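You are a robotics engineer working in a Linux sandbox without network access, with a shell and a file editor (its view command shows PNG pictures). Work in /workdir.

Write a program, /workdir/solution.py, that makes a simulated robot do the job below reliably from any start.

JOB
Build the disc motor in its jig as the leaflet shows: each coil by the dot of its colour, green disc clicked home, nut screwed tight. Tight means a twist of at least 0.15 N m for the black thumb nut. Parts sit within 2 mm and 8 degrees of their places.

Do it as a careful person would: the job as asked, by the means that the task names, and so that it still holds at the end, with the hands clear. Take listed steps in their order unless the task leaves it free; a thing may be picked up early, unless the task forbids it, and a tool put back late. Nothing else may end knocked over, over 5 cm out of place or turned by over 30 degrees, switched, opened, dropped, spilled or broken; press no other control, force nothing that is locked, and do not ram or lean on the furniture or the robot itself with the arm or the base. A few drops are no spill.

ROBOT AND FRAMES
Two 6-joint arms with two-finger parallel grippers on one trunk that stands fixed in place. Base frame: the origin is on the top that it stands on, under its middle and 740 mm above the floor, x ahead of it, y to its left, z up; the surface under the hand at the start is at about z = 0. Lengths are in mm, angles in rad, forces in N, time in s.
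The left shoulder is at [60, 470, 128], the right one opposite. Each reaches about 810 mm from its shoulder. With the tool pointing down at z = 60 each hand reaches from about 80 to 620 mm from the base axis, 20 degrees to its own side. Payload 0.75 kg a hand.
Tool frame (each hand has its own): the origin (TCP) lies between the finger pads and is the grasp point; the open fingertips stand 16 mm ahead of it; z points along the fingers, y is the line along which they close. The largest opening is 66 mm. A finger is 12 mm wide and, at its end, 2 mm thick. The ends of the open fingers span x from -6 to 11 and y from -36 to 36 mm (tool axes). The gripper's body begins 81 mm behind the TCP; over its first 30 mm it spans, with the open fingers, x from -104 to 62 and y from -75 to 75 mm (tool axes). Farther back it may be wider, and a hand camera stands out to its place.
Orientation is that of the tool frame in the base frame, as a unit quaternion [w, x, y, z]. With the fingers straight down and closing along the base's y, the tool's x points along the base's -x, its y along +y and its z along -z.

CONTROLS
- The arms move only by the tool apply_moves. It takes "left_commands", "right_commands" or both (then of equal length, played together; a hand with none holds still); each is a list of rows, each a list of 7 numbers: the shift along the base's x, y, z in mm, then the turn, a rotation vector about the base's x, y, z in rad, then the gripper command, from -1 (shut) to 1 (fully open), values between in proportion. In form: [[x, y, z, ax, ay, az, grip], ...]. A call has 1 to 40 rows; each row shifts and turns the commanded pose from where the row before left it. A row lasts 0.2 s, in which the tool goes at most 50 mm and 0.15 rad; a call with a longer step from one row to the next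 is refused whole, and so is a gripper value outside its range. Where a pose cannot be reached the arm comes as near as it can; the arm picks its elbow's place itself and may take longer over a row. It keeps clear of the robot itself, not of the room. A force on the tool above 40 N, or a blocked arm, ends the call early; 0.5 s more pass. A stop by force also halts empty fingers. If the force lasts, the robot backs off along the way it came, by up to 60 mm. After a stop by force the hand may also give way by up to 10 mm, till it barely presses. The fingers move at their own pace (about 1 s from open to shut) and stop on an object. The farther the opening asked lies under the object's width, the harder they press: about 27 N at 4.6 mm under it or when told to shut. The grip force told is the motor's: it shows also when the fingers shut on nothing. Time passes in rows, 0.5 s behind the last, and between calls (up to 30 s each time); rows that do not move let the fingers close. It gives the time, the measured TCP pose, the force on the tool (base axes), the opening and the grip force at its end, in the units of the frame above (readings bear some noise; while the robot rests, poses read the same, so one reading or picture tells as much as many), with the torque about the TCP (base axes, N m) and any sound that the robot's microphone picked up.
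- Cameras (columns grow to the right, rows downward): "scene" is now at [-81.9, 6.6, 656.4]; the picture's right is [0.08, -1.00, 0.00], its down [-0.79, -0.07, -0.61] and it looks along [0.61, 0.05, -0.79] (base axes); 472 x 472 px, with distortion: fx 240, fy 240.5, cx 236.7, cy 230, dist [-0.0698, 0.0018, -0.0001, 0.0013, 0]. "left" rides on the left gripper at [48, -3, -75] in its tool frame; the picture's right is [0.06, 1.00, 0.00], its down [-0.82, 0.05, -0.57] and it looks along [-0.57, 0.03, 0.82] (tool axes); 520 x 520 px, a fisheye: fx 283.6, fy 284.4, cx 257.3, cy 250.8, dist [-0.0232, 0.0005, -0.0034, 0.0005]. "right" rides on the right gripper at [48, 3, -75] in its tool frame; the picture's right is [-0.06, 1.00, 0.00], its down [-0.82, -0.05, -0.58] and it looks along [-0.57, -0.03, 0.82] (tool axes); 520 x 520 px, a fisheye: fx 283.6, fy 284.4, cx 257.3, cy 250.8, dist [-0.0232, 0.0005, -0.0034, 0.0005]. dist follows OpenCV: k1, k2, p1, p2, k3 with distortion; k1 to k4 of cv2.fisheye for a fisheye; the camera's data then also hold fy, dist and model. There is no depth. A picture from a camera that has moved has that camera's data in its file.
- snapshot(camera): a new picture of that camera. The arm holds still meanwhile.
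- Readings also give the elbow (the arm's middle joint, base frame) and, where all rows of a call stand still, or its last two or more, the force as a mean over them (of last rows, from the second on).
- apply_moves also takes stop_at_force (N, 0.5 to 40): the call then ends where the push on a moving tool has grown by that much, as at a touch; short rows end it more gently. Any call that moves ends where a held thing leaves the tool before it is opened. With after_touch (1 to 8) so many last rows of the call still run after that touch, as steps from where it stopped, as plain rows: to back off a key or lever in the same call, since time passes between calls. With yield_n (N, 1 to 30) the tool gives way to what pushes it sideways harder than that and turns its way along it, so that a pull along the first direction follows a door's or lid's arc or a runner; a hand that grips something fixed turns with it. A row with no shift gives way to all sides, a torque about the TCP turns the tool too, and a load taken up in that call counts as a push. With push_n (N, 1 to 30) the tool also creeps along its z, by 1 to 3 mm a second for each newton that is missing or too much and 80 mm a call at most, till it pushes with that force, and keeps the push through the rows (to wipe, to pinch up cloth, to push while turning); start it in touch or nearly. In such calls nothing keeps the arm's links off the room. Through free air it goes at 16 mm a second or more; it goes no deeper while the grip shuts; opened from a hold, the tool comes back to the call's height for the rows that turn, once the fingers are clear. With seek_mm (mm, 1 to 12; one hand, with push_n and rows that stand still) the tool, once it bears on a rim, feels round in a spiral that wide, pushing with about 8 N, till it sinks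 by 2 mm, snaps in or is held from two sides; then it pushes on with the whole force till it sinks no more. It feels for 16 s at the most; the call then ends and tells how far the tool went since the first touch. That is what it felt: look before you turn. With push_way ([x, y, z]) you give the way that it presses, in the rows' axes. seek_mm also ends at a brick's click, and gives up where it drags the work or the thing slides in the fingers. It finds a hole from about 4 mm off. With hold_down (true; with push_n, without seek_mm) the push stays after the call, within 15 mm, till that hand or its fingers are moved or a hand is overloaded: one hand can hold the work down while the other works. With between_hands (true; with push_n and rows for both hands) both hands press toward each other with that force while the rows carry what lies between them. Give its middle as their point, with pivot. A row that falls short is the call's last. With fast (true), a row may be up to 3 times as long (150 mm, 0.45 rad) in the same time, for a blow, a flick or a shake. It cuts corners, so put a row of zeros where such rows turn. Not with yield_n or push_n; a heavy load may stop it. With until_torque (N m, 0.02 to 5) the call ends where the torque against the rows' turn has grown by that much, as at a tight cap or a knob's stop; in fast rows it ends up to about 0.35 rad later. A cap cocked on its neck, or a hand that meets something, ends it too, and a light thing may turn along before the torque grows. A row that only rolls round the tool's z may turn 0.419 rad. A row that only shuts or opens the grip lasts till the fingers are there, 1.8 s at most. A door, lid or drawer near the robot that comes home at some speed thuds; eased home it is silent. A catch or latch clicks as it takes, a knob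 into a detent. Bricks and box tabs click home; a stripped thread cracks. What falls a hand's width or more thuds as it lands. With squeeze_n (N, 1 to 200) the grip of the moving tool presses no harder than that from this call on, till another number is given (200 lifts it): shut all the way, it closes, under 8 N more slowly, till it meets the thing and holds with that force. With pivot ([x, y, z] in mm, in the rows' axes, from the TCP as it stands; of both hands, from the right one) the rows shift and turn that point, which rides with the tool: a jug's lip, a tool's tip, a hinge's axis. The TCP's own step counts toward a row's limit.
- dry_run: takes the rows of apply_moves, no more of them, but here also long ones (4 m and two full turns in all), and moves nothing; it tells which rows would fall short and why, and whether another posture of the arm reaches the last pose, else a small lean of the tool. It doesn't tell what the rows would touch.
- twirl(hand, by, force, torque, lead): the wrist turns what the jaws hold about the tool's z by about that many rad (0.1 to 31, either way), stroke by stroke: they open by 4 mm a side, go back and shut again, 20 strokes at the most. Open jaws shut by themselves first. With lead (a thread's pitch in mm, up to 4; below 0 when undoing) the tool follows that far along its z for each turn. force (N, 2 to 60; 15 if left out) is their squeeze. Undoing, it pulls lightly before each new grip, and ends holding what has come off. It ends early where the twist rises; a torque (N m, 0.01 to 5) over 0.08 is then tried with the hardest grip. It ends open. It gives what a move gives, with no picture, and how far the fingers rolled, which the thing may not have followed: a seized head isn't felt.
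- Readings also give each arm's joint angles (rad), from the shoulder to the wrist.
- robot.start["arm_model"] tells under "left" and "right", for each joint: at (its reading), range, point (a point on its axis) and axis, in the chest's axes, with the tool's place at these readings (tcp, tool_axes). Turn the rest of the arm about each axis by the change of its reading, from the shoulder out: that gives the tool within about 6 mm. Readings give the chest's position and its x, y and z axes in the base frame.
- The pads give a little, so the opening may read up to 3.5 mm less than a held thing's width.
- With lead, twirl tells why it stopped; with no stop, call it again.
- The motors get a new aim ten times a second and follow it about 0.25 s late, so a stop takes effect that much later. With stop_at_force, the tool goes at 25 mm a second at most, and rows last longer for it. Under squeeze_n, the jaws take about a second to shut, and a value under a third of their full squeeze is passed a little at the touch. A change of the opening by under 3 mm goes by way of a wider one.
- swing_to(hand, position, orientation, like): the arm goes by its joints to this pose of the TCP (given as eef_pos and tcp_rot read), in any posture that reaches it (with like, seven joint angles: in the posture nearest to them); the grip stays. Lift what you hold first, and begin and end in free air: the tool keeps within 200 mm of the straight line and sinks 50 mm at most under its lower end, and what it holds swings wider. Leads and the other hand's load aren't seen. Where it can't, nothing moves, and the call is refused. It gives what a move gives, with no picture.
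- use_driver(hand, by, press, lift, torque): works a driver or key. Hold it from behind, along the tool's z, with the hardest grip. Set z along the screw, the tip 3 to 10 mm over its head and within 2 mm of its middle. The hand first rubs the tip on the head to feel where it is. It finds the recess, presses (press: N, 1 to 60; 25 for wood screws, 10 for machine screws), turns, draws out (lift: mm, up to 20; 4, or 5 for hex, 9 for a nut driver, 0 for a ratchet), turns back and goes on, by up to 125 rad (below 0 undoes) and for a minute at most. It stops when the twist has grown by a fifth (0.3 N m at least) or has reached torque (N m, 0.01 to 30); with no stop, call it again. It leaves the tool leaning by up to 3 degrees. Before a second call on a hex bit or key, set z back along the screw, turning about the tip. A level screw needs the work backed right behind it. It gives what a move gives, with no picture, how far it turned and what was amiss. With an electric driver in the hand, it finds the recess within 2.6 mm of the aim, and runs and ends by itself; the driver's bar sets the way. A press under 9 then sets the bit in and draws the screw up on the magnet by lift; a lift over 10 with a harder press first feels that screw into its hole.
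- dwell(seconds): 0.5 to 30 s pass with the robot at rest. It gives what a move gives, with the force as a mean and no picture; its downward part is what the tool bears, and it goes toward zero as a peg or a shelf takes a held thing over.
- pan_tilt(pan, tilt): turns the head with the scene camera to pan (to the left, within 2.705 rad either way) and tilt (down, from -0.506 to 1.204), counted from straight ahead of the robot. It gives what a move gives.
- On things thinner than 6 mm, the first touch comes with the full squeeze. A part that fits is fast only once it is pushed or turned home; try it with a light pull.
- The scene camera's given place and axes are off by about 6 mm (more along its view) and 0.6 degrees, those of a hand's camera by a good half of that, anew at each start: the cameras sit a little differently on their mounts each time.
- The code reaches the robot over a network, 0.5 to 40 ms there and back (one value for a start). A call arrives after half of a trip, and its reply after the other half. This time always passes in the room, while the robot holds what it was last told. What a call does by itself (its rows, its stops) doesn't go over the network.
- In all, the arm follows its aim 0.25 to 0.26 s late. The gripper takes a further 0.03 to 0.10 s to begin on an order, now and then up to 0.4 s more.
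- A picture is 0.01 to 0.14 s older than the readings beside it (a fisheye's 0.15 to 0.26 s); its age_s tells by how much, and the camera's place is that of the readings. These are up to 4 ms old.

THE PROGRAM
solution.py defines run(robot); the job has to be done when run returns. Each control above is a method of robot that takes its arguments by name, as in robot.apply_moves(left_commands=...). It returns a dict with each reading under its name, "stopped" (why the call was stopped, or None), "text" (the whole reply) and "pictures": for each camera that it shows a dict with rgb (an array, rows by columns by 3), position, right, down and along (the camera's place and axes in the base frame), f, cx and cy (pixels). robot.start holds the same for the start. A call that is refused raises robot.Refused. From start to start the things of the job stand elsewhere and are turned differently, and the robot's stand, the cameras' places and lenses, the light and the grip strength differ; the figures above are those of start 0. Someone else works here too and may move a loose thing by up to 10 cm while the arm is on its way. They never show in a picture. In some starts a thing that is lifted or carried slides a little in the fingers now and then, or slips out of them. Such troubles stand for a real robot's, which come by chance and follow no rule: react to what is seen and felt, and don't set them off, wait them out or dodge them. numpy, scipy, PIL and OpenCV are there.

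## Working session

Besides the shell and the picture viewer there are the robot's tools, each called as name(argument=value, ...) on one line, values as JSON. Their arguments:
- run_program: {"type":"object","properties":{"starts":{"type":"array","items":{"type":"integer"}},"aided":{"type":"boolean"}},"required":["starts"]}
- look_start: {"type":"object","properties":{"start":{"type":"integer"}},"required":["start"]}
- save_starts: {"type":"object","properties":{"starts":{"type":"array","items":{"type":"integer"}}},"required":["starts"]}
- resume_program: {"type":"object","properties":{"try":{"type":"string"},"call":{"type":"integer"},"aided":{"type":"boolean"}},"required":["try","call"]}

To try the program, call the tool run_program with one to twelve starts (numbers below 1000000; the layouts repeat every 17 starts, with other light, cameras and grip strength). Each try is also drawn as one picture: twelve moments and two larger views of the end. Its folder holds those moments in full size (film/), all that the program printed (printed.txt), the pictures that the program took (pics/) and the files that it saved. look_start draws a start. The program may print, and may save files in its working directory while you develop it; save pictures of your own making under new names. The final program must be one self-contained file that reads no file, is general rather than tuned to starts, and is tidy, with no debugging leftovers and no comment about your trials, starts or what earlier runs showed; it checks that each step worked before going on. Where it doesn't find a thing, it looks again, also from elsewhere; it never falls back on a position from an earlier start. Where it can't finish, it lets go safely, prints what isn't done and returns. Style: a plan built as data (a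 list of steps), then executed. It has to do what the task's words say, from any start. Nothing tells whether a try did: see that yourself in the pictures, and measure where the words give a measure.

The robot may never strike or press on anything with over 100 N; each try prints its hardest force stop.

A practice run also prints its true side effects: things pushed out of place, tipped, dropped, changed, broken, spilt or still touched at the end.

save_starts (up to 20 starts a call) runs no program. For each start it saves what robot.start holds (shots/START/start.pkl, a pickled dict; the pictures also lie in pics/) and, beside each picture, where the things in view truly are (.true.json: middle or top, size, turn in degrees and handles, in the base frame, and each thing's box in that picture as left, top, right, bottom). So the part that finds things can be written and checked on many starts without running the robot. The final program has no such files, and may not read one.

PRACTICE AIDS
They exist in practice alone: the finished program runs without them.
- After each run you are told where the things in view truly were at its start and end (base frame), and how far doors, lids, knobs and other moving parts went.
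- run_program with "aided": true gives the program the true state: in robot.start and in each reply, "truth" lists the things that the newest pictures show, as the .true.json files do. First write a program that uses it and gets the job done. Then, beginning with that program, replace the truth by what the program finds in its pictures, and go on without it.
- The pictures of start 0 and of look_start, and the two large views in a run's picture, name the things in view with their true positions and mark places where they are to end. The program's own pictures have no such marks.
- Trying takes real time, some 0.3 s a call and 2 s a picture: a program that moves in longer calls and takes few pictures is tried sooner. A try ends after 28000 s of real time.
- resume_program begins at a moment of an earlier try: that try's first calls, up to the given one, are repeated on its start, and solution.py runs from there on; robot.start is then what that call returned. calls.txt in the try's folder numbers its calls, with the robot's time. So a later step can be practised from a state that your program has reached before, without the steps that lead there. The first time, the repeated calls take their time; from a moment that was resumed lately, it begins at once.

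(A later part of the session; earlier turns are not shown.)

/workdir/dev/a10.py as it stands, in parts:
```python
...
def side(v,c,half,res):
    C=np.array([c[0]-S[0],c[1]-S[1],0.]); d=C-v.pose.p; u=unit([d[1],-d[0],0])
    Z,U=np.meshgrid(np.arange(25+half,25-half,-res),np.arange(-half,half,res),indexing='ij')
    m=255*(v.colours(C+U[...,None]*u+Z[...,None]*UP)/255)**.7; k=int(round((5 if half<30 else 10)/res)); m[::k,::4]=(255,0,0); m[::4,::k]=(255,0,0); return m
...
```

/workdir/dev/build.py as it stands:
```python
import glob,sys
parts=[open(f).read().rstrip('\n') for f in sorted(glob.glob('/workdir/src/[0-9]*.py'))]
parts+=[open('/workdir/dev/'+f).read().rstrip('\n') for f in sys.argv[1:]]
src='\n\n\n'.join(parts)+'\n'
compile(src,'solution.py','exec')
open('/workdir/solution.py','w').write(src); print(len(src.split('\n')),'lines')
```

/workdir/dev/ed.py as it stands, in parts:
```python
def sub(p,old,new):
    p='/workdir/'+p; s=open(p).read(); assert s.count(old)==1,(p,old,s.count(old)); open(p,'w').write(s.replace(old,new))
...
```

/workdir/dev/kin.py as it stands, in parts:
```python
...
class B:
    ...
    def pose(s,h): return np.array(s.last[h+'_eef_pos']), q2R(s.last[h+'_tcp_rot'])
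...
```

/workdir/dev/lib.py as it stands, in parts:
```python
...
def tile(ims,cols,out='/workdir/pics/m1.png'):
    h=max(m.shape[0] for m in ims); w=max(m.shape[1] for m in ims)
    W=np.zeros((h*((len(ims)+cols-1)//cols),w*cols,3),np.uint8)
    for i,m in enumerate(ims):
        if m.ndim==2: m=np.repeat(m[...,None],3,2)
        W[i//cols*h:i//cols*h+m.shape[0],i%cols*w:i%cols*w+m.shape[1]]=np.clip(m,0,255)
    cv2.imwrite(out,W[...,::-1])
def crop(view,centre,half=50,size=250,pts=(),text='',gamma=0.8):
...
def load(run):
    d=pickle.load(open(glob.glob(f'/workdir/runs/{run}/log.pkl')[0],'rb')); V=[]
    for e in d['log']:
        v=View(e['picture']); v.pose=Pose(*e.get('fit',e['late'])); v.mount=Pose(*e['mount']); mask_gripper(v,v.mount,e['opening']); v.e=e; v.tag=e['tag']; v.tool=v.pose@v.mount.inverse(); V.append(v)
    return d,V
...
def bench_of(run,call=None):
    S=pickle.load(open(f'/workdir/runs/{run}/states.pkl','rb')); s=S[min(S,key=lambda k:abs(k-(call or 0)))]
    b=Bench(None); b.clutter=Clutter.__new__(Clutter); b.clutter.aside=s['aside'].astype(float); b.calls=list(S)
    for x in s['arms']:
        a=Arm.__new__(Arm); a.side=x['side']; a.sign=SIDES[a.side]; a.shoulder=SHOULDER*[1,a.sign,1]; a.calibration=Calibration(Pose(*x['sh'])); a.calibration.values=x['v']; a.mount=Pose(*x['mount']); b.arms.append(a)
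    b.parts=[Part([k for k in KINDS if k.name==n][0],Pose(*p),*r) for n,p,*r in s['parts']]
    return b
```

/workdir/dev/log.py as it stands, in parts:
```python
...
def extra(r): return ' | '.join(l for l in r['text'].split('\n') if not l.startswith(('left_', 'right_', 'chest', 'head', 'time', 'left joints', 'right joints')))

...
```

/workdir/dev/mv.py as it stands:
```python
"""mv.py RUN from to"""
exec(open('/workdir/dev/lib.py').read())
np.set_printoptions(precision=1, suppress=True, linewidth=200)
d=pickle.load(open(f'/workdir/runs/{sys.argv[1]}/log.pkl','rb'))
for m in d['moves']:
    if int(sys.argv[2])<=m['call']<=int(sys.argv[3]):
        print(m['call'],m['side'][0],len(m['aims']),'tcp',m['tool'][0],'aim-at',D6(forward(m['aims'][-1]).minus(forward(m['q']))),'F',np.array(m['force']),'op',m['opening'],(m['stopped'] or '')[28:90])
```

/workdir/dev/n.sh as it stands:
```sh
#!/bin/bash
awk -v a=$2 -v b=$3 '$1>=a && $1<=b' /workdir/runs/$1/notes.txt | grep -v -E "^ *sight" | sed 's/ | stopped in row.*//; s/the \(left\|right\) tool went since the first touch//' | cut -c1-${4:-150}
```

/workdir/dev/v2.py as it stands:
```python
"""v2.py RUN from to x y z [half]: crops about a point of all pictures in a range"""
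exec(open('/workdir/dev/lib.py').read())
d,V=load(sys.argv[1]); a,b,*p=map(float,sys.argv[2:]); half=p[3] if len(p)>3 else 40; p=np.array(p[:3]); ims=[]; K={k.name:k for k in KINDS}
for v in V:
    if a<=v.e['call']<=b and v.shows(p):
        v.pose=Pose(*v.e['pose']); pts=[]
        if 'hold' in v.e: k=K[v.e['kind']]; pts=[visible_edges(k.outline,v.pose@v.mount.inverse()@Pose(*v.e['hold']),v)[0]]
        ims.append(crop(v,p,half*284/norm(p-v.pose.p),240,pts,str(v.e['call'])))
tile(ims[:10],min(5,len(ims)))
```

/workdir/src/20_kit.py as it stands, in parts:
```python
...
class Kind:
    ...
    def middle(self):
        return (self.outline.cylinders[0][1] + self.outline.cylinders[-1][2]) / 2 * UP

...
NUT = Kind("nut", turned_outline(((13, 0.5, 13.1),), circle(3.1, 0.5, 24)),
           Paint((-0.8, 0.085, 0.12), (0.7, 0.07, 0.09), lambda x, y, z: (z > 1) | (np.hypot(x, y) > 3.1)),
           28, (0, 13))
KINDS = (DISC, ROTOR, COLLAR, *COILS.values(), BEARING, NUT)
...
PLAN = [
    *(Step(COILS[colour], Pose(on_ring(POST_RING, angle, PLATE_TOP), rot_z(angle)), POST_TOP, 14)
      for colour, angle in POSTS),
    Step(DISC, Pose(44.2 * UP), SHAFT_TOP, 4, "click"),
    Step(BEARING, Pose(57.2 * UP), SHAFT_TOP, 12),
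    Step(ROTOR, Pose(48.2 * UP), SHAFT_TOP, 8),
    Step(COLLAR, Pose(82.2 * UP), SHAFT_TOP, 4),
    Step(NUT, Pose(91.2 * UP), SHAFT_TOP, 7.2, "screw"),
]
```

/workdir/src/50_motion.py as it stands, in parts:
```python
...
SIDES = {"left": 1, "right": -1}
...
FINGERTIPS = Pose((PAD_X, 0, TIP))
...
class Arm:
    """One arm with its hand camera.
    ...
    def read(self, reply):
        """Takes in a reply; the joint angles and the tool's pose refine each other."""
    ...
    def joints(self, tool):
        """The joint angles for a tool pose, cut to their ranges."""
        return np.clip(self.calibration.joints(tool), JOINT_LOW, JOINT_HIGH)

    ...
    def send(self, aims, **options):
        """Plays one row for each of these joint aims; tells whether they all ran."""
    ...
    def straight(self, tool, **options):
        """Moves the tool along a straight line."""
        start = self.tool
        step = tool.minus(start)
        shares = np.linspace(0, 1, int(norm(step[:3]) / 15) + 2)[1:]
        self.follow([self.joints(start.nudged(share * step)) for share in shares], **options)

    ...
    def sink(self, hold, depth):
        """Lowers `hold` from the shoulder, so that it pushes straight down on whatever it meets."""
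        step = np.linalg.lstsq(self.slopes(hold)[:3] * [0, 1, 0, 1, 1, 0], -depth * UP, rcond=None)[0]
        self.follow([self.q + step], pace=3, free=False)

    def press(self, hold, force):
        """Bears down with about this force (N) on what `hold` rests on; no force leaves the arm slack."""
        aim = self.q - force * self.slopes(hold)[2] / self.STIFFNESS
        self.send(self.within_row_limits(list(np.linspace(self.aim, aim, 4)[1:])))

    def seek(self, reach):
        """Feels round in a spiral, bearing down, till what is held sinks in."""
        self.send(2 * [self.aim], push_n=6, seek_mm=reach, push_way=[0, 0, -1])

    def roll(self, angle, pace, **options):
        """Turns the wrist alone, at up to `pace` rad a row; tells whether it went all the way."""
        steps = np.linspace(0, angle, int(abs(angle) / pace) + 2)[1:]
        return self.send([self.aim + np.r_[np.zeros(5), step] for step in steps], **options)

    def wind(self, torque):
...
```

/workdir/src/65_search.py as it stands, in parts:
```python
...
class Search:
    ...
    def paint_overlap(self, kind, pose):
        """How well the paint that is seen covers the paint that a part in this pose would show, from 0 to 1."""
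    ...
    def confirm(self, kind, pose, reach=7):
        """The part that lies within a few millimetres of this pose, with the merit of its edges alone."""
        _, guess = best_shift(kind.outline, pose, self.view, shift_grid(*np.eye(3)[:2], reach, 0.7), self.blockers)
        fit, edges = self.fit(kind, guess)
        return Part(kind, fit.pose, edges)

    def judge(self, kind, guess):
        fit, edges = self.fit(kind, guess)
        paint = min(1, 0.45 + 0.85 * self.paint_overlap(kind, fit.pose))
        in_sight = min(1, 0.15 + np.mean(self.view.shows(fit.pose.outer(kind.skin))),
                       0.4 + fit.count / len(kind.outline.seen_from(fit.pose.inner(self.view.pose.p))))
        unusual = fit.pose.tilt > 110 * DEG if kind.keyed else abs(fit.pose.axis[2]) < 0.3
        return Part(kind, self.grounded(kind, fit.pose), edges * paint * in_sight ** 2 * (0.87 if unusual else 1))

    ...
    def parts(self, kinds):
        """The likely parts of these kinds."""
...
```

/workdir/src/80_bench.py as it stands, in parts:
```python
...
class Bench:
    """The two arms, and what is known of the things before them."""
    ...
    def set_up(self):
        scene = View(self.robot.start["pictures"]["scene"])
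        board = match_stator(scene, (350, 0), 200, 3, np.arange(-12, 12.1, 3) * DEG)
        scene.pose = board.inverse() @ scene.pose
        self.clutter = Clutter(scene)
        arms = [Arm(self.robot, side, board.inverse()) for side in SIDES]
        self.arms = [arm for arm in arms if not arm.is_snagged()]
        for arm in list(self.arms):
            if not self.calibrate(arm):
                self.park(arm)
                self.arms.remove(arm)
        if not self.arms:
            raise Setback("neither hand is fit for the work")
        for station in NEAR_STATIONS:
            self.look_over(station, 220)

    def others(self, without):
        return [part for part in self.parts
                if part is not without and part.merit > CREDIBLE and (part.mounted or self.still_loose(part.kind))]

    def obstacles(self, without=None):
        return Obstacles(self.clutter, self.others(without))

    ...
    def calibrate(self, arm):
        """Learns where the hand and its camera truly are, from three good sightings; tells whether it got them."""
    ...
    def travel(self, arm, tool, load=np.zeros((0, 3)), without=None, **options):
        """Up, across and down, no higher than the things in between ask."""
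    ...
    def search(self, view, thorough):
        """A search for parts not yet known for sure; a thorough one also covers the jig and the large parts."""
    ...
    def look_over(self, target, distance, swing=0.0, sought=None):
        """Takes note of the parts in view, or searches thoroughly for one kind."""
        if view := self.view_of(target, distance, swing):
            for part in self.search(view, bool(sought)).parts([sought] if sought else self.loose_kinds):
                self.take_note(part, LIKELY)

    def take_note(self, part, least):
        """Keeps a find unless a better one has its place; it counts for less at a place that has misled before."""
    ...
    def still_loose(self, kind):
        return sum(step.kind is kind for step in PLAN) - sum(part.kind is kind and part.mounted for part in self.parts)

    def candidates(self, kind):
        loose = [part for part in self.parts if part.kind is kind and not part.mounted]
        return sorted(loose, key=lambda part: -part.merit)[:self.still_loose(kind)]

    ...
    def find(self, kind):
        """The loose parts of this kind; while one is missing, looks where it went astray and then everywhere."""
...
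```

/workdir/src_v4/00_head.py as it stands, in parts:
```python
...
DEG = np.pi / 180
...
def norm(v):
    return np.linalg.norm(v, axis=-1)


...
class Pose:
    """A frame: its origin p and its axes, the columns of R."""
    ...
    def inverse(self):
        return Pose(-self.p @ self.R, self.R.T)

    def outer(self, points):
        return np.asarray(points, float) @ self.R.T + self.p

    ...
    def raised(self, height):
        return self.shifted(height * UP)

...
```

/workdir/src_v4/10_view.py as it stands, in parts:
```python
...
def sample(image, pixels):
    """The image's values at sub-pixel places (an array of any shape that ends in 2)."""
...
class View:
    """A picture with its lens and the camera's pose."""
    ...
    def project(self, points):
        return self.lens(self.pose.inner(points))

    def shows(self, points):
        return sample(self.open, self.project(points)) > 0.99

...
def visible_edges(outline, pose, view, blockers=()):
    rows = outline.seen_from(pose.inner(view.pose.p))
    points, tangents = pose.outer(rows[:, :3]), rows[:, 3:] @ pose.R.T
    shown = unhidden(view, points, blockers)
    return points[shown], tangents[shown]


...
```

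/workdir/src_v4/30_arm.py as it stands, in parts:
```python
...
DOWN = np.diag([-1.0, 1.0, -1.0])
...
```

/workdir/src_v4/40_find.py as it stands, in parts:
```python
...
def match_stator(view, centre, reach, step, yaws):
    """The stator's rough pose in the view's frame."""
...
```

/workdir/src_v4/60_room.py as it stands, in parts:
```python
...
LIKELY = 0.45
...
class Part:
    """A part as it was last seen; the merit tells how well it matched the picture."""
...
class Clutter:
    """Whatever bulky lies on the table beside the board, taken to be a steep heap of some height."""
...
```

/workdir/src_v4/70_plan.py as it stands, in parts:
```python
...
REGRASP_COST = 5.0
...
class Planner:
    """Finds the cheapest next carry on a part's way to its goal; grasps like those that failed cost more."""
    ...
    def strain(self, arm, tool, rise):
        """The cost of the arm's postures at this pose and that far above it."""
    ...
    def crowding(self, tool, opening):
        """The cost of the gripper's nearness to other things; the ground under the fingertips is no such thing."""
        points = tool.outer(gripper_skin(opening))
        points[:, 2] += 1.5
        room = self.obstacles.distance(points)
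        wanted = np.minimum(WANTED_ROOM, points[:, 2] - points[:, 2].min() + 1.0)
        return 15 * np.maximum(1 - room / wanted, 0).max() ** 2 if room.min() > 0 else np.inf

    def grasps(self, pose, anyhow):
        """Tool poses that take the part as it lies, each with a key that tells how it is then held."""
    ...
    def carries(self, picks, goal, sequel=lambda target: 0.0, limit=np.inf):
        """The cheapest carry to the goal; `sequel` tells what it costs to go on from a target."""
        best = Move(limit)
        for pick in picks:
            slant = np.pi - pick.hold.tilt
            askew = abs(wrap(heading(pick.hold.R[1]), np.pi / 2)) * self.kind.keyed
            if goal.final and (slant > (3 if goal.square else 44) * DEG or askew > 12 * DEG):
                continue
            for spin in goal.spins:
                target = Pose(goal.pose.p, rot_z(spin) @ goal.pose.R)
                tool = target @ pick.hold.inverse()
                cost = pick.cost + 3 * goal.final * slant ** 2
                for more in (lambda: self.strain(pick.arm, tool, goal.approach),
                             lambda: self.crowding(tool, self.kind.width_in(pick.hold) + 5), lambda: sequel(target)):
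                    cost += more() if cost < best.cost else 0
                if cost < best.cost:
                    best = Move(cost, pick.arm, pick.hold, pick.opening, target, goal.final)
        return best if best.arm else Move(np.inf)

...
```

```bash
cd /workdir && cat dev/sim.py; cat > dev/opt.py <<'E'
exec(open('/workdir/dev/lib.py').read())
np.set_printoptions(precision=1)
for run in sys.argv[1:]:
    b=bench_of(run); print(run); b.parts=[]
    for step in PLAN[:6]:
        pl=Planner(b.arms,b.obstacles(),step.kind,[]); o={}
        for (d,lean),tool in pl.grasps(step.seat,False):
            for a in b.arms:
                s,c=pl.strain(a,tool,30),pl.crowding(tool,31)
                if s+c<min(12,sum(o.get((a.side[0],round(lean/DEG)),(99,0,0))[:2])): o[a.side[0],round(lean/DEG)]=(s,c,round(d/DEG))
        print(' ',step.seat.p[:2],*[f"{k[0]}{k[1]}@{v[2]}:{v[0]:.1f}+{v[1]:.1f}" for k,v in sorted(o.items())])
        b.parts.append(Part(step.kind,step.seat,1,True,True))
E
python dev/opt.py 034_start108 034_start106 034_start102
```

```text
"""sim.py RUN[:call] ...: plans all the rest from a logged state"""
exec(open('/workdir/dev/lib.py').read())
np.set_printoptions(precision=0)
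def sim(arg):
    run,*c=arg.split(':'); b=bench_of(run,*map(int,c)); out=[]; t0=time.time()
    for step in PLAN[sum(p.mounted for p in b.parts):]:
        M=Mounting(b,step); s=step.kind.name[:3]+':'
        for i in range(6):
            parts=b.candidates(step.kind)
            if not parts: s+='unseen'; break
            m,p=min([(M.move_for(p),p) for p in parts],key=lambda x:x[0].cost)
            if not m.arm: s+=f'NOWAY{p.middle}{p.pose.tilt/DEG:.0f}'; p.pose=step.seat; p.mounted=True; break
            s+=f'{m.arm.side[0]}{m.cost:.0f}'+('' if m.final else f'({p.pose.tilt/DEG:.0f}>{m.target.tilt/DEG:.0f})'); p.pose=m.target
            if m.makeshift and 20<m.target.tilt/DEG<65: p.pose=Pose((*m.target.p[:2],floor_height(m.target.p)))
            if m.final: p.mounted=True; break
        out.append(s)
    return f'{arg} {time.time()-t0:.0f}s '+' '.join(out)
import multiprocessing as mp
with mp.Pool(8) as P:
    for l in P.imap(sim,sys.argv[1:]): print(l,flush=True)
034_start108
  [  0. -40.] l-34@180:1.4+2.0 l34@0:1.7+1.8 l42@0:0.4+7.3 l48@0:0.2+7.5 r-34@0:0.3+0.0 r-24@0:0.2+0.0 r-12@180:0.0+0.1 r0@180:0.0+0.0 r12@180:0.0+0.0 r24@180:0.1+0.0 r34@180:0.2+0.0 r42@180:0.4+0.0 r48@180:0.5+0.0
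  [ 34.6 -20. ] r-34@270:1.1+3.5 r-24@0:0.3+0.0 r-12@0:0.1+0.0 r0@0:0.1+0.3 r12@180:0.2+0.0 r24@180:0.4+0.0 r34@180:0.8+0.0 r42@180:1.2+0.0 r48@180:1.6+0.5
  [34.6 20. ] l34@270:0.0+3.2 l42@270:1.1+0.6 r-34@270:0.2+3.5 r-12@180:1.1+3.3 r0@0:0.7+0.3 r12@0:0.0+3.2 r24@0:0.0+11.8 r34@90:0.2+3.2
  [ 0. 40.] l-34@0:0.3+0.0 l-24@0:0.3+0.0 l-12@0:1.5+0.0 l12@180:1.7+0.0 l24@180:0.1+0.0 l34@180:0.1+0.0 l42@180:0.2+0.0 l48@180:0.4+0.0 r-34@90:0.2+2.7 r-12@180:0.3+3.3 r0@0:0.4+0.3 r12@0:0.0+3.2 r24@0:0.1+11.8 r34@270:0.2+3.2 r42@270:0.3+0.6 r48@270:0.4+6.0
  [-34.6  20. ] l-34@0:0.3+0.0 l-24@0:0.3+0.0 l-12@0:1.8+0.0 l12@180:1.8+0.0 l24@180:0.1+0.0 l34@180:0.1+0.0 l42@180:0.2+0.0 l48@180:0.4+0.0 r-34@0:0.1+0.0 r-24@0:0.1+0.0 r-12@0:0.1+0.0 r0@0:0.1+0.3 r12@180:0.2+0.0 r24@180:0.2+0.0 r34@180:0.3+0.0 r42@180:0.3+0.0 r48@180:0.3+0.0
  [-34.6 -20. ] l34@90:0.0+3.2 r-34@0:0.5+0.0 r-24@0:0.3+0.0 r-12@0:0.7+0.0 r0@180:0.0+0.4 r12@180:0.0+0.0 r24@180:0.0+0.0 r34@180:0.3+0.0 r42@180:0.9+0.0 r48@180:1.1+0.0
034_start106
  [  0. -40.] l-34@180:0.4+2.0 l-24@180:2.1+0.2 l24@0:2.2+0.3 l34@0:0.2+1.8 l42@0:0.1+7.3 l48@0:0.5+7.5 r-34@0:0.3+0.0 r-24@180:0.0+0.2 r-12@180:0.0+0.1 r0@180:0.0+0.0 r12@180:0.0+0.0 r24@180:0.1+0.0 r34@180:0.2+0.0 r42@180:0.5+0.0 r48@180:0.6+0.0
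  [ 34.6 -20. ] l-34@90:3.6+2.7 l34@270:4.2+3.2 l42@270:2.4+0.6 l48@270:1.7+6.0 r-34@0:0.1+7.4 r-24@0:0.1+0.0 r-12@0:0.1+0.0 r0@0:0.1+0.3 r12@180:0.2+0.0 r24@180:0.2+0.0 r34@180:0.3+0.0 r42@180:0.3+0.0 r48@180:0.3+0.5
  [34.6 20. ] l12@270:1.9+5.5 l34@270:0.1+3.2 r-34@270:0.2+3.5 r-12@0:1.1+0.0 r0@0:0.0+0.3 r12@180:1.7+0.0 r24@0:0.0+11.8 r34@90:0.2+3.2 r42@270:4.0+0.6
  [ 0. 40.] l-34@0:0.3+0.0 l-24@0:0.3+0.0 l-12@0:0.8+0.0 l0@180:3.2+0.4 l12@180:0.2+0.0 l24@180:0.0+0.0 l34@180:0.1+0.0 l42@180:0.4+0.0 l48@180:0.8+0.0 r-34@90:0.2+2.7 r-12@0:0.9+0.0 r0@0:0.0+0.3 r12@180:1.8+0.0 r24@180:5.9+0.0 r34@270:0.2+3.2 r42@270:0.3+0.6 r48@270:0.4+6.0
  [-34.6  20. ] l-34@0:0.3+0.0 l-24@0:0.3+0.0 l-12@0:0.5+0.0 l0@0:3.2+0.3 l12@180:0.5+0.0 l24@180:0.1+0.0 l34@180:0.1+0.0 l42@180:0.3+0.0 l48@180:0.4+0.0 r-34@0:0.1+0.0 r-24@0:0.1+0.0 r-12@0:0.1+0.0 r0@0:0.1+0.3 r12@180:0.2+0.0 r24@180:0.2+0.0 r34@180:0.3+0.0 r42@180:0.3+0.0 r48@180:0.4+0.0
  [-34.6 -20. ] l-34@270:1.6+3.5 l12@90:3.0+5.5 l34@90:0.0+3.2 r-34@0:0.3+0.0 r-24@0:0.3+0.0 r-12@0:0.3+0.0 r0@180:0.0+0.4 r12@180:0.0+0.0 r24@180:0.1+0.0 r34@180:0.3+0.0 r42@180:0.6+0.0 r48@180:0.8+0.0
034_start102
  [  0. -40.] l-34@180:0.3+2.0 l-24@180:0.3+0.2 l-12@180:0.8+0.1 l0@0:4.2+0.0 l12@0:0.4+0.1 l24@0:0.0+0.3 l34@0:0.1+1.8 l42@90:0.3+0.6 l48@90:0.4+6.0 r-34@0:0.3+0.0 r-24@0:0.3+0.0 r-12@0:0.4+0.0 r0@180:0.9+0.0 r12@180:0.0+0.0 r24@180:0.1+0.0 r34@180:0.2+0.0 r42@180:0.3+0.0 r48@180:0.5+0.0
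  [ 34.6 -20. ] l-34@90:0.4+2.7 l-12@180:0.9+3.3 l0@180:4.9+0.4 l12@0:0.4+3.2 l24@0:0.0+11.8 l34@270:0.4+3.2 l42@270:0.3+0.6 l48@270:0.3+6.0 r12@90:0.5+5.5 r34@90:0.3+3.2
  [34.6 20. ] l-34@90:2.6+2.7 l-24@0:1.9+0.0 l-12@0:1.2+0.0 l0@0:0.8+0.3 l12@180:1.2+0.0 l24@180:1.9+0.0 l34@180:2.7+0.0 l42@180:3.5+0.0 l48@180:4.4+0.5 r-34@270:2.6+3.5 r-12@180:4.6+3.3 r34@90:2.8+3.2
  [ 0. 40.] l-34@0:0.3+0.0 l-24@0:0.3+0.0 l-12@0:0.3+0.0 l0@180:0.0+0.4 l12@180:0.0+0.0 l24@180:0.1+0.0 l34@180:0.2+0.0 l42@180:0.3+0.0 l48@180:0.5+0.0 r-34@90:2.0+2.7 r-12@180:4.7+3.3 r34@270:2.1+3.2 r42@270:1.3+0.6 r48@270:1.0+6.0
  [-34.6  20. ] l-34@0:0.4+0.0 l-24@0:0.3+0.0 l-12@0:0.4+0.0 l0@180:0.0+0.4 l12@180:0.0+0.0 l24@180:0.1+0.0 l34@180:0.3+0.0 l42@180:0.7+0.0 l48@180:0.9+0.0 r12@270:0.4+5.5 r34@270:0.4+3.2
  [-34.6 -20. ] l-34@0:0.8+0.0 l-24@0:0.7+0.0 l-12@0:0.6+0.0 l0@0:0.5+0.3 l12@180:0.6+0.0 l24@180:0.8+0.0 l34@180:1.0+0.0 l42@180:1.2+0.0 l48@180:1.3+0.0 r-34@0:0.3+0.0 r-24@0:0.3+0.0 r-12@0:0.3+0.0 r0@180:0.8+0.4 r12@180:0.0+0.0 r24@180:0.1+0.0 r34@180:0.1+0.0 r42@180:0.4+0.0 r48@180:0.6+0.0
```

```bash
cd /workdir && grep -E "seen|==|SETBACK|down" runs/034_start106/notes.txt | sed -n '14,200p' | cut -c1-110; dev/n.sh 034_start102 208 232; dev/n.sh 034_start103 255 282
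```

```text
  73 seen yellow coil [-153.4  115.6   14.6] 38.62 0.72 True
  73 == yellow coil left 5.39 slant 0.0 False [-108.7  201.3   24.4] [-110.   80.   15.]
  87 down [-0.2  0.1  0.4 -0.2  0.1  0.3]
  90 == yellow coil right 0.37 slant 12.0 True [-110.2   80.1   24.4] [ 34.6 -20.   25. ]
  93 SETBACK it is no longer where it was seen
  96 seen yellow coil [-58.6  97.4  24.4] 0.2 0.57 False
  100 seen yellow coil [-59.4  97.8  24.5] 0.68 0.8 True
  100 == yellow coil right 3.34 slant 12.0 True [-59.4  97.8  24.5] [ 34.6 -20.   25. ]
  133 seen blue coil [  0.6 119.8  24.5] 0.29 0.78 True
  133 == blue coil right 2.31 slant 12.0 True [  0.6 119.8  24.5] [34.6 20.  25. ]
  144 SETBACK it slid in the fingers
  151 down [-0.6  0.1 -1.2 -0.4  0.3  0.2]
  159 seen blue coil [-108.8   80.9   24.5] 0.39 0.79 True
  159 == blue coil right 0.33 slant 0.0 True [-108.8   80.9   24.5] [34.6 20.  25. ]
  186 == red coil left 0.42 slant 12.0 True [-39.4 254.7  24.4] [ 0. 40. 25.]
  208 == yellow coil right 6.02 slant 50.62 False [-153.4  115.6   14.6] [-110.   20.   15.]
  226 down [ 0.  -0.2  1.2 -0.6 -0.5  1. ]
  234 seen yellow coil [-117.9   74.    26.9] 91.78 0.59 True
  234 == yellow coil right 6.79 slant 67.78 False [-117.9   74.    26.9] [-110.   20.   15.]
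  251 down [-0.6  3.8  2.1 -0.4 -1.4  1.3]
  258 seen yellow coil [-120.    18.6   24.6] 0.72 0.66 True
  258 == yellow coil right 0.32 slant 12.0 True [-120.    18.6   24.6] [-34.6  20.   25. ]
  283 == blue coil left 5.92 slant 34.0 True [ 91.8 183.5  24.5] [-34.6 -20.   25. ]
  312 SETBACK it slid in the fingers
  319 down [-1.3 -0.6  0.9 -0.1  0.4  0.2]
  326 seen blue coil [-38.5 101.2  24.5] 0.43 0.79 True
  326 == blue coil right 0.3 slant 12.0 True [-38.5 101.2  24.5] [-34.6 -20.   25. ]
  352 == green disc right 0.46 slant 12.0 True [-115.2 -212.2   22. ] [ 0.   0.  44.2]
  380 == bearing right 0.02 slant 0.0 True [-167.7  -66.8    4.3] [ 0.   0.  57.2]
  403 == rotor right 0.0 slant 0.0 True [  68.4 -228.1   32.5] [ 0.   0.  48.2]
  430 == collar right 0.88 slant 24.0 True [-58.4 170.2  19.2] [ 0.   0.  82.2]
  462 seen nut [ 43.1 311.9   6.5] 178.95 0.75 True
  462 == nut left 13.28 slant 145.65 False [ 43.1 311.9   6.5] [-100.  150.   28.]
  478 down [-0.3 -0.   1.4  0.8 -0.7 -0.4]
  485 seen nut [-89.3 149.6  27.7] 91.05 0.36 True
  540 == nut left 6.82 slant 43.05 False [-89.3 149.6  27.7] [-110.   80.   15.]
  554 down [ 0.4  0.5  5.6  0.  -0.   0.1]
  561 seen nut [-108.7   80.8   21.3] 0.18 0.55 True
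  561 == nut right 0.0 slant 0.0 True [-108.7   80.8   21.3] [ 0.   0.  91.2]
  208    at [ 0.8 -0.2 35.  -0.2 -0.2 -0. ]
  209    at [-0.1 -1.  19.5 -0.1 -0.2 -0.1]
  210    at [-0.6 -0.4  5.3  0.1  0.3  0. ]
  211    at [ 0.1  0.3 -0.2  0.   0.3  0.3]
  213 held [ 0.  -0.   0.1  0.1 -0.1 -0. ] 0.7 27.7
  214 click 10 True [ 0.   0.2 43.5]
  217 STEP bearing 909
  217 == bearing left 0.23 slant 12.0 True [-112.4  133.6   19.3] [ 0.   0.  57.2]
  220 hover [ 1.   2.4  1.2 -0.3 -0.4  0. ] 0.68
  223 at part [ 2.2  0.6 -0.6  0.4 -0.5 -0.6]
  225 SETBACK it is not between the fingers
  230 seen bearing [-109.8  134.5   19.3] 0.25 0.68 False
  230 == bearing left 0.22 slant 12.0 True [-109.8  134.5   19.3] [ 0.   0.  57.2]
  232 hover [ 0.2  0.5  1.6 -0.3 -0.2  0. ] 0.65
  255 held [ 0.1 -0.  -0.1 -0.2  0.2 -0. ] 0.83 27.1
  255    at [ 0.1 -0.8  1.  -0.7 -0.1  0.1]
  256 click 10 True [ 0.1 -0.6 44.1]
  259 STEP bearing 1022
  264 seen bearing [ 44.5 284.9  11.2] 40.12 0.7 True
  264 == bearing left 4.41 slant 28.12 True [ 44.5 284.9  11.2] [ 0.   0.  57.2]
  266 hover [ 0.3  1.   2.1  2.3 -1.   0.8] 0.75
  272 at part [-1.5  1.2 -2.   0.3  0.4  0.4]
  274 SETBACK it is not between the fingers
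  279 seen bearing [ 46.3 283.4  11.9] 46.75 0.78 False
```

```bash
cd /workdir; python dev/mv.py 034_start102 219 229; python dev/mv.py 034_start103 269 278; dev/n.sh 034_start106 133 146; python dev/v2.py 034_start106 480 560 -89 149 27 35; grep -E "seen|==|SETBACK" runs/034_start103/notes.txt | sed -n '/279 seen/,$p' | head -6 | cut -c1-110
```

```text
219 l 16 tcp [-114.5  135.9   51.8] aim-at [-3.1  1.3 -3.8  0.4  0.6 -0.7] F [ 1.3 -0.7  1.8] op 39.8 
221 l 1 tcp [-112.4  136.4   50.1] aim-at [-2.3  1.8 -6.   0.6  0.5  0.2] F [0.6 0.3 0.8] op 39.8 
222 l 2 tcp [-111.   135.8   38.1] aim-at [-0.9  3.9 -6.7  0.7  0.8  0.3] F [-0.1 -1.   1.3] op 39.8 
223 l 3 tcp [-109.5  136.6   32.6] aim-at [-1.2  4.  -8.3  1.2  0.9  0.3] F [-2.1  3.5 10.9] op 39.8 
224 l 2 tcp [-113.7  134.2   32.5] aim-at [ 3.   6.3 -8.2  1.3  0.5  0.5] F [-4.2 -0.1  7.2] op 24.2 
225 l 6 tcp [-109.1  135.3   56.1] aim-at [ 2.3 -1.2  5.4 -1.   0.   0.5] F [-0.6 -0.4 -1.5] op 0.0 
226 l 3 tcp [-109.3  135.1   56.2] aim-at [ 0.2  0.3 -0.   0.1 -0.1 -0. ] F [-0.5 -0.3 -0.5] op 0.0 : the held thing left the tool; the commanded pose is now the 
227 l 2 tcp [-109.6  134.9   56.2] aim-at [ 0.4  0.1 -0.1  0.1 -0.2  0. ] F [-1.2  0.8  0.7] op 8.2 
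228 l 8 tcp [-109.7  135.3   88.9] aim-at [ 1.  -3.2  6.7 -0.9 -0.3 -0.2] F [-1.2  0.5 -2.4] op 8.2 
229 l 6 tcp [-146.   191.6  116.6] aim-at [-2.3  1.2  0.9 -0.3  0.   0.1] F [ 1.9 -3.6 -0.2] op 65.9 
269 l 1 tcp [ 42.7 286.   28. ] aim-at [-4.8 -1.5 -6.5  0.3  0.8 -0.9] F [ 2.2 -1.6  1.7] op 40.0 
270 l 1 tcp [ 43.5 284.6  28. ] aim-at [-4.2 -1.  -6.3  0.3  0.7 -0.8] F [ 0.5 -1.1  1. ] op 40.0 
271 l 1 tcp [ 44.1 285.2  31.2] aim-at [-1.5 -1.8  1.9 -0.2 -0.4  0. ] F [ 2.7 -2.2 -0.9] op 40.0 
272 l 3 tcp [ 43.1 286.1  22.7] aim-at [-2.6 -1.9 -6.9  0.3  0.8 -0.3] F [-0.6 -0.2  0.8] op 40.0 
273 l 2 tcp [ 42.9 285.9  22.4] aim-at [-2.4 -1.7 -6.6  0.3  0.7 -0.3] F [-0.9  0.8  2.9] op 24.6 
274 l 6 tcp [ 43.2 285.5  45.5] aim-at [ 1.3 -3.1  6.8 -0.4 -0.9 -0.1] F [-0.3  1.  -2.9] op 3.5 
275 l 3 tcp [ 43.1 285.9  46. ] aim-at [ 0.2 -0.4 -0.4 -0.2 -0.1 -0.1] F [-0.5 -0.2  0.2] op 0.0 : the held thing left the tool; the commanded pose is now the 
276 l 2 tcp [ 44.2 285.3  46.2] aim-at [-1.1  0.5 -0.2  0.2  0.3 -0.1] F [ 2.5 -0.8 -0.1] op 8.1 
277 l 8 tcp [ 43.  285.5  77.7] aim-at [ 3.  -1.   8.4 -0.4 -1.1  0.4] F [ 0.4  0.7 -2.9] op 8.1 
278 l 12 tcp [  0.6 322.2  98.5] aim-at [-4.3  1.   0.9  0.1 -0.1  0.2] F [ 3.2 -2.5 -0.7] op 66.0 
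  133 seen blue coil [  0.6 119.8  24.5] 0.29 0.78 True
  133 == blue coil right 2.31 slant 12.0 True [  0.6 119.8  24.5] [34.6 20.  25. ]
  136 hover [-1.   0.9 -0.6  0.3 -0.   0.5] 0.7
  139 at part [ 0.2  0.1  1.4 -0.2  0.2  0.1]
  142 held [ 1.7 -0.3 -1.8  0.1 -0.1 -0.8] 0.7 23.0
  144 held [-0.  -0.   6.4 -0.4 -1.3  0.5] 0.73 22.9
  144 SETBACK it slid in the fingers
  146 held [-0.4 -0.   0.4  0.  -0.4  0.3] 0.74 22.9
  279 seen bearing [ 46.3 283.4  11.9] 46.75 0.78 False
  283 seen bearing [ 45.9 283.1  11.7] 45.07 0.61 True
  283 == bearing left 5.67 slant 33.07 True [ 45.9 283.1  11.7] [ 0.   0.  57.2]
  316 == rotor right 0.12 slant 0.0 True [   7.1 -171.4   33.4] [ 0.   0.  48.2]
  343 == collar right 6.39 slant 34.0 True [161.7  42.5   4.2] [ 0.   0.  82.2]
  371 seen nut [ 87.5 294.8   6.4] 0.48 0.58 True
```

View /workdir/pics/m1.png

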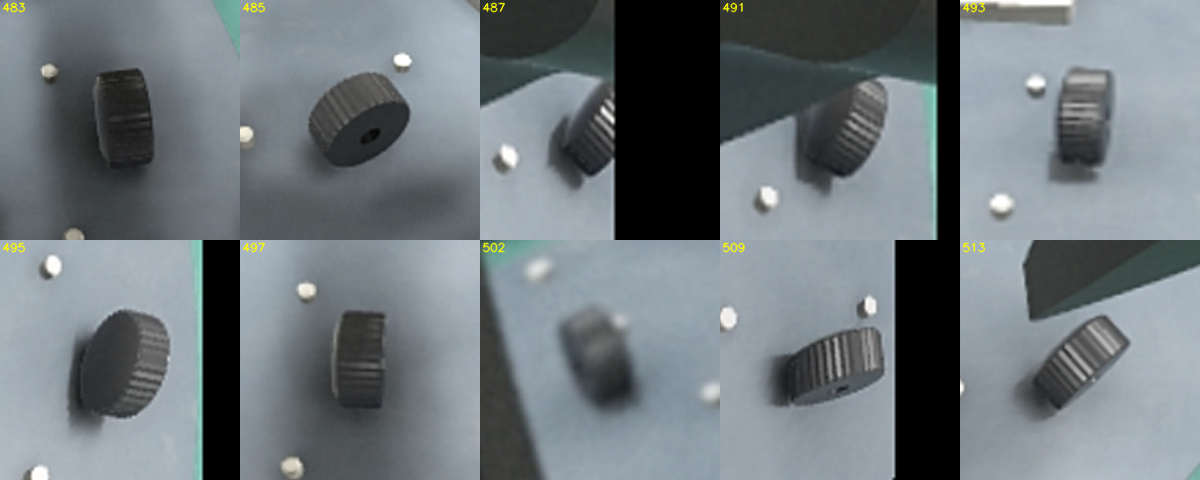

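```bash
cd /workdir && grep -E "seen (nut|bearing|collar).* (8[0-9]|9[0-9])\.[0-9]+ 0\.[0-9]+ True" runs/0[23]*/notes.txt | cut -c1-120; python - <<'E'
exec(open('/workdir/dev/lib.py').read())
import re
for f in sorted(glob.glob('/workdir/runs/03*/notes.txt')):
    run=f.split('/')[-2]
    for m in re.finditer(r'(\d+) seen nut \[(.*?)\] (8\d|9\d)\.\d+ (\S+) True',open(f).read()):
        d,V=load(run); b=bench_of(run,int(m[1])); p=[p for p in b.parts if p.kind is NUT][0]; b.parts.remove(p)
        for v in [v for v in V if v.e['call']<=int(m[1])][-2:]:
            v.pose=Pose(*v.e['pose']); s=b.search(v,True); c=s.confirm(NUT,p.pose)
            print(run,v.e['call'],round(c.merit,2),round(s.paint_overlap(NUT,c.pose),2),np.median(sample(s.colours,v.project(c.middle+np.random.randn(200,3)*4)),0))
E
```

```text
runs/029_start6/notes.txt:  483 seen nut [-97.1  82.6  28.1] 90.73 0.37 True
runs/031_start42/notes.txt:  252 seen bearing [-123.9   35.4   27.9] 99.83 0.34 True
runs/031_start42/notes.txt:  256 seen bearing [-131.3  -20.8   10.8] 88.4 0.33 True
runs/034_start106/notes.txt:  485 seen nut [-89.3 149.6  27.7] 91.05 0.36 True
034_start106 483 0.0 0.0 [0. 0. 0.]
034_start106 485 0.04 0.0 [ 0.13 -0.36 -0.03]
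```

```bash
cd /workdir && python - <<'E'
exec(open('dev/ed.py').read())
sub('src/80_bench.py','''            self.look_over(station, 220)

''','''            self.look_over(station, 220)
        for kind in KINDS:
            if len(self.candidates(kind)) < self.still_loose(kind):
                with suppress(Setback):
                    self.find(kind)

''')
sub('src/70_plan.py','''                cost = pick.cost + 3 * goal.final * slant ** 2
''','''                cost = pick.cost + goal.final * (3 * slant ** 2 + (REGRASP_COST + 1) * shaky)
''')
sub('src/70_plan.py','''            if goal.final and (slant >''','''            shaky = self.kind.keyed and slant > 28 * DEG
            if goal.final and (slant >''')
sub('src/20_kit.py','SHAFT_TOP, 7.2, "screw"','SHAFT_TOP, 8.3, "screw"')
sub('src/50_motion.py','''        """Feels round in a spiral, bearing down, till what is held sinks in."""
        self.send(2 * [self.aim], push_n=6, seek_mm=reach, push_way=[0, 0, -1])
''','''        """Feels round in a spiral, bearing down, till what is held sinks in.

        Only a stop sets the aim to where the arm is, so a spiral that runs out is followed by one at a light touch.
        """
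        self.send(2 * [self.aim], push_n=6, seek_mm=reach, push_way=[0, 0, -1])
        if not self.reply["stopped"]:
            self.send(list(np.linspace(self.q, self.joints(self.tool.raised(-8)), 5)[1:]), stop_at_force=0.5)
''')
E
python - <<'E'
exec(open('/workdir/dev/lib.py').read())
run='034_start106'
d,V=load(run); b=bench_of(run,540); p=[p for p in b.parts if p.kind is NUT][0]; b.parts.remove(p); ims=[]
for v in [v for v in V if 482<=v.e['call']<=543]:
    v.pose=Pose(*v.e['pose'])
    if not v.shows(p.pose.outer(NUT.skin)).all() or norm(v.pose.p-p.middle)>250: continue
    s=b.search(v,True); c=s.confirm(NUT,p.pose)
    print(run,v.e['call'],round(c.merit,2),round(s.paint_overlap(NUT,c.pose),2),round(s.judge(NUT,c.pose).merit,2),np.median(sample(s.colours,v.project(c.middle+np.random.randn(200,3)*4)),0))
    ims.append(crop(v,c.middle,25*284/norm(c.middle-v.pose.p),240,[visible_edges(NUT.outline,c.pose,v)[0]],str(v.e['call'])))
tile(ims[:10],5)
E
```

```text
034_start106 483 0.48 0.14 0.25 [-1.69  0.07  0.1 ]
034_start106 485 0.64 0.45 0.47 [-1.55  0.01  0.03]
034_start106 495 0.62 0.49 0.47 [-1.24  0.06  0.07]
034_start106 497 0.54 0.48 0.4 [-1.37  0.08  0.12]
034_start106 513 0.57 0.47 0.41 [-0.85  0.07  0.08]
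034_start106 543 0.63 0.44 0.45 [-1.38  0.06  0.11]
```

View /workdir/pics/m1.png

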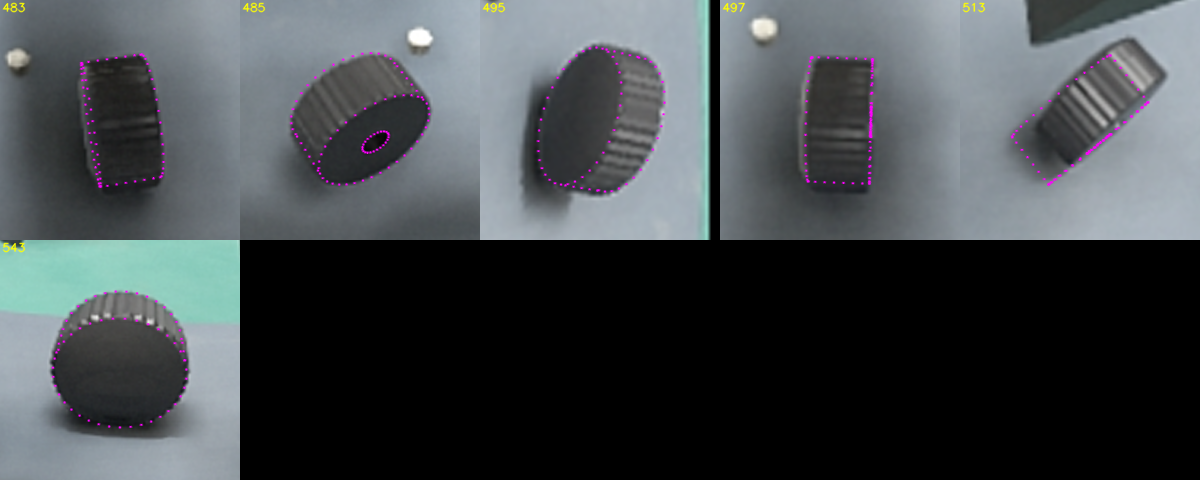

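```bash
cd /workdir && cat > dev/n1.py <<'E'
"""nut paint variants: replays the station looks, lists nut finds"""
exec(open('/workdir/dev/lib.py').read())
np.set_printoptions(precision=0)
Bench.note=lambda *a,**k:None
def go(run):
    d,V=load(run); b=bench_of(run); out=run; known=[p for p in b.parts if p.kind is not NUT]
    for c,s in ((-0.8,0.7),(-1.05,0.95)):
        NUT.paint.colour=(c,0.085,0.12); NUT.paint.spread=(s,0.07,0.09); b.parts=list(known)
        for v in [v for v in V if v.tag==''][-8:]:
            v.pose=Pose(*v.e['pose'])
            for p in b.search(v,False).parts([NUT]): b.take_note(p,LIKELY)
        out+='  | '+' '.join(f'{p.middle[:2]}{p.merit:.2f}' for p in sorted(b.parts,key=lambda p:-p.merit) if p.kind is NUT)+' lost'*(len([p for p in b.parts if p.kind is not NUT])<len(known))
    return out
import multiprocessing as mp
with mp.Pool(2) as P:
    for o in P.imap(go,[r.split('/')[-1] for a in sys.argv[1:] for r in sorted(glob.glob('/workdir/runs/'+a))]): print(o,flush=True)
E
(python dev/n1.py '03[124]_start*' > /tmp/n1.txt 2>&1 &)
cat > dev/seek.py <<'E'
def _run(robot):
    b = Bench(robot)
    scene = View(robot.start["pictures"]["scene"]); board = match_stator(scene, (350, 0), 200, 3, np.arange(-12, 12.1, 3) * DEG)
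    scene.pose = board.inverse() @ scene.pose; b.clutter = Clutter(scene)
    b.arms = [Arm(robot, s, board.inverse()) for s in SIDES]; a = b.arms[1]; b.calibrate(a); a.grip = 0
    for spot in ((-100, -70), (-100, -20), (0, -100)):
        b.travel(a, Pose((*spot, 15 + 16 + 10), DOWN), rest=2); a.sink(FINGERTIPS, a.tool.p[2] - 31 + 3)
        z = a.tool.p[2]; a.seek(3); print(z, a.tool.p[2], a.reply['right_wrist_force'], extra(a.reply)[-200:])
        a.press(FINGERTIPS, 6); print(' press', a.reply['right_wrist_force']); a.press(FINGERTIPS, 0); print(' slack', a.reply['right_wrist_force'])
        a.straight(a.tool.raised(40), pace=10, rest=2, free=False); print(' lag', 1000 * (a.aim - a.q))
E
python dev/build.py log.py seek.py
```

```text
2091 lines
```

run_program(starts=[5], aided=true)

```text
start 5: the program ran to its end; ended at 94 s after 29 calls; force stops 0; side effects: none; picture: runs/035_start5/film.png
truly, at the start (base frame, mm): red motor coil middle [454.0, 8.0, 25.0], turned -164.0 degrees; yellow motor coil middle [228.0, 140.0, 25.0], turned -174.0 degrees; blue motor coil middle [379.0, 36.0, 25.0], turned 17.0 degrees; red motor coil middle [332.0, 97.0, 25.0], turned 162.0 degrees; yellow motor coil middle [289.0, 45.0, 25.0], turned -90.0 degrees; blue motor coil middle [404.0, 81.0, 25.0], turned -109.0 degrees; steel thrust bearing middle [475.0, 161.0, 20.0], turned 3.0 degrees; motor rotor middle [353.0, -268.0, 32.0], turned 81.0 degrees; brass collar middle [198.0, 187.0, 5.0], turned -141.0 degrees; green contact disc middle [202.0, -235.0, 18.0], turned -89.0 degrees; black thumb nut middle [472.0, 246.0, 7.0], turned -71.0 degrees; motor stator middle [359.0, -75.0, 58.0], turned -90.0 degrees; motor board middle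 [359.0, -75.0, 12.0], turned -90.0 degrees; motor leaflet middle [622.0, -79.0, 133.0], turned -87.0 degrees; blue work shirt middle [326.0, 388.0, 44.0], its own corners (two of the hem, then the upper outer ends) [[233.0, 380.0, 3.0], [336.0, 405.0, 2.0], [245.0, 264.0, 12.0], [258.0, 447.0, 1.0]], the middle of its top edge [434.0, 356.0, 5.0], 12% lying open
truly, at the end (base frame, mm): red motor coil middle [454.0, 8.0, 25.0], turned -164.0 degrees; yellow motor coil middle [228.0, 140.0, 25.0], turned -174.0 degrees; blue motor coil middle [379.0, 36.0, 25.0], turned 17.0 degrees; red motor coil middle [332.0, 97.0, 25.0], turned 162.0 degrees; yellow motor coil middle [289.0, 45.0, 25.0], turned -90.0 degrees; blue motor coil middle [404.0, 81.0, 25.0], turned -109.0 degrees; steel thrust bearing middle [475.0, 161.0, 20.0], turned 3.0 degrees; motor rotor middle [353.0, -268.0, 32.0], turned 81.0 degrees; brass collar middle [198.0, 187.0, 5.0], turned -141.0 degrees; green contact disc middle [202.0, -235.0, 18.0], turned -89.0 degrees; black thumb nut middle [472.0, 246.0, 7.0], turned -71.0 degrees; motor stator middle [359.0, -75.0, 58.0], turned -90.0 degrees; motor board middle [359.0, -75.0, 12.0], turned -90.0 degrees; blue work shirt middle [326.0, 388.0, 44.0], its own corners (two of the hem, then the upper outer ends) [[233.0, 380.0, 3.0], [336.0, 405.0, 2.0], [245.0, 264.0, 12.0], [258.0, 447.0, 1.0]], the middle of its top edge [434.0, 356.0, 5.0], 12% lying open; motor leaflet middle [622.0, -79.0, 133.0], turned -87.0 degrees; grey work shirt middle [338.0, -521.0, 46.0], its own corners (two of the hem, then the upper outer ends) [[433.0, -563.0, 2.0], [404.0, -545.0, 2.0], [435.0, -482.0, 31.0], [433.0, -494.0, 4.0]], the middle of its top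 edge [280.0, -499.0, 80.0], 12% lying open
31.235300637577282 31.075243870592107 [-0.3, 0.2, 0.4] stopped in row 2 (right hand): the force on the tool changed by as much as was asked; the commanded pose now lies on the row's line, as far along as the tool got
 press [-0.5, 0.3, 5.8]
 slack [0.1, 1.0, 2.0]
 lag [  0.1 -14.   -8.7   1.8   0.3  -1.2]
31.22505724517536 31.323008283675197 [-0.9, -0.4, 0.7] stopped in row 2 (right hand): the force on the tool changed by as much as was asked; the commanded pose now lies on the row's line, as far along as the tool got
 press [1.2, 1.2, 4.9]
 slack [0.1, -1.4, -0.3]
 lag [  0.6 -16.8  -6.9   0.9   0.4  -1.2]
31.15535017107544 31.115014580253284 [0.8, 0.7, 2.1] stopped in row 2 (right hand): the force on the tool changed by as much as was asked; the commanded pose now lies on the row's line, as far along as the tool got
 press [0.5, 0.9, 5.8]
 slack [0.4, 0.1, 0.9]
 lag [  0.2 -16.6  -6.8  -1.4   3.2   0.4]
164 s;  ; seeks 0
```

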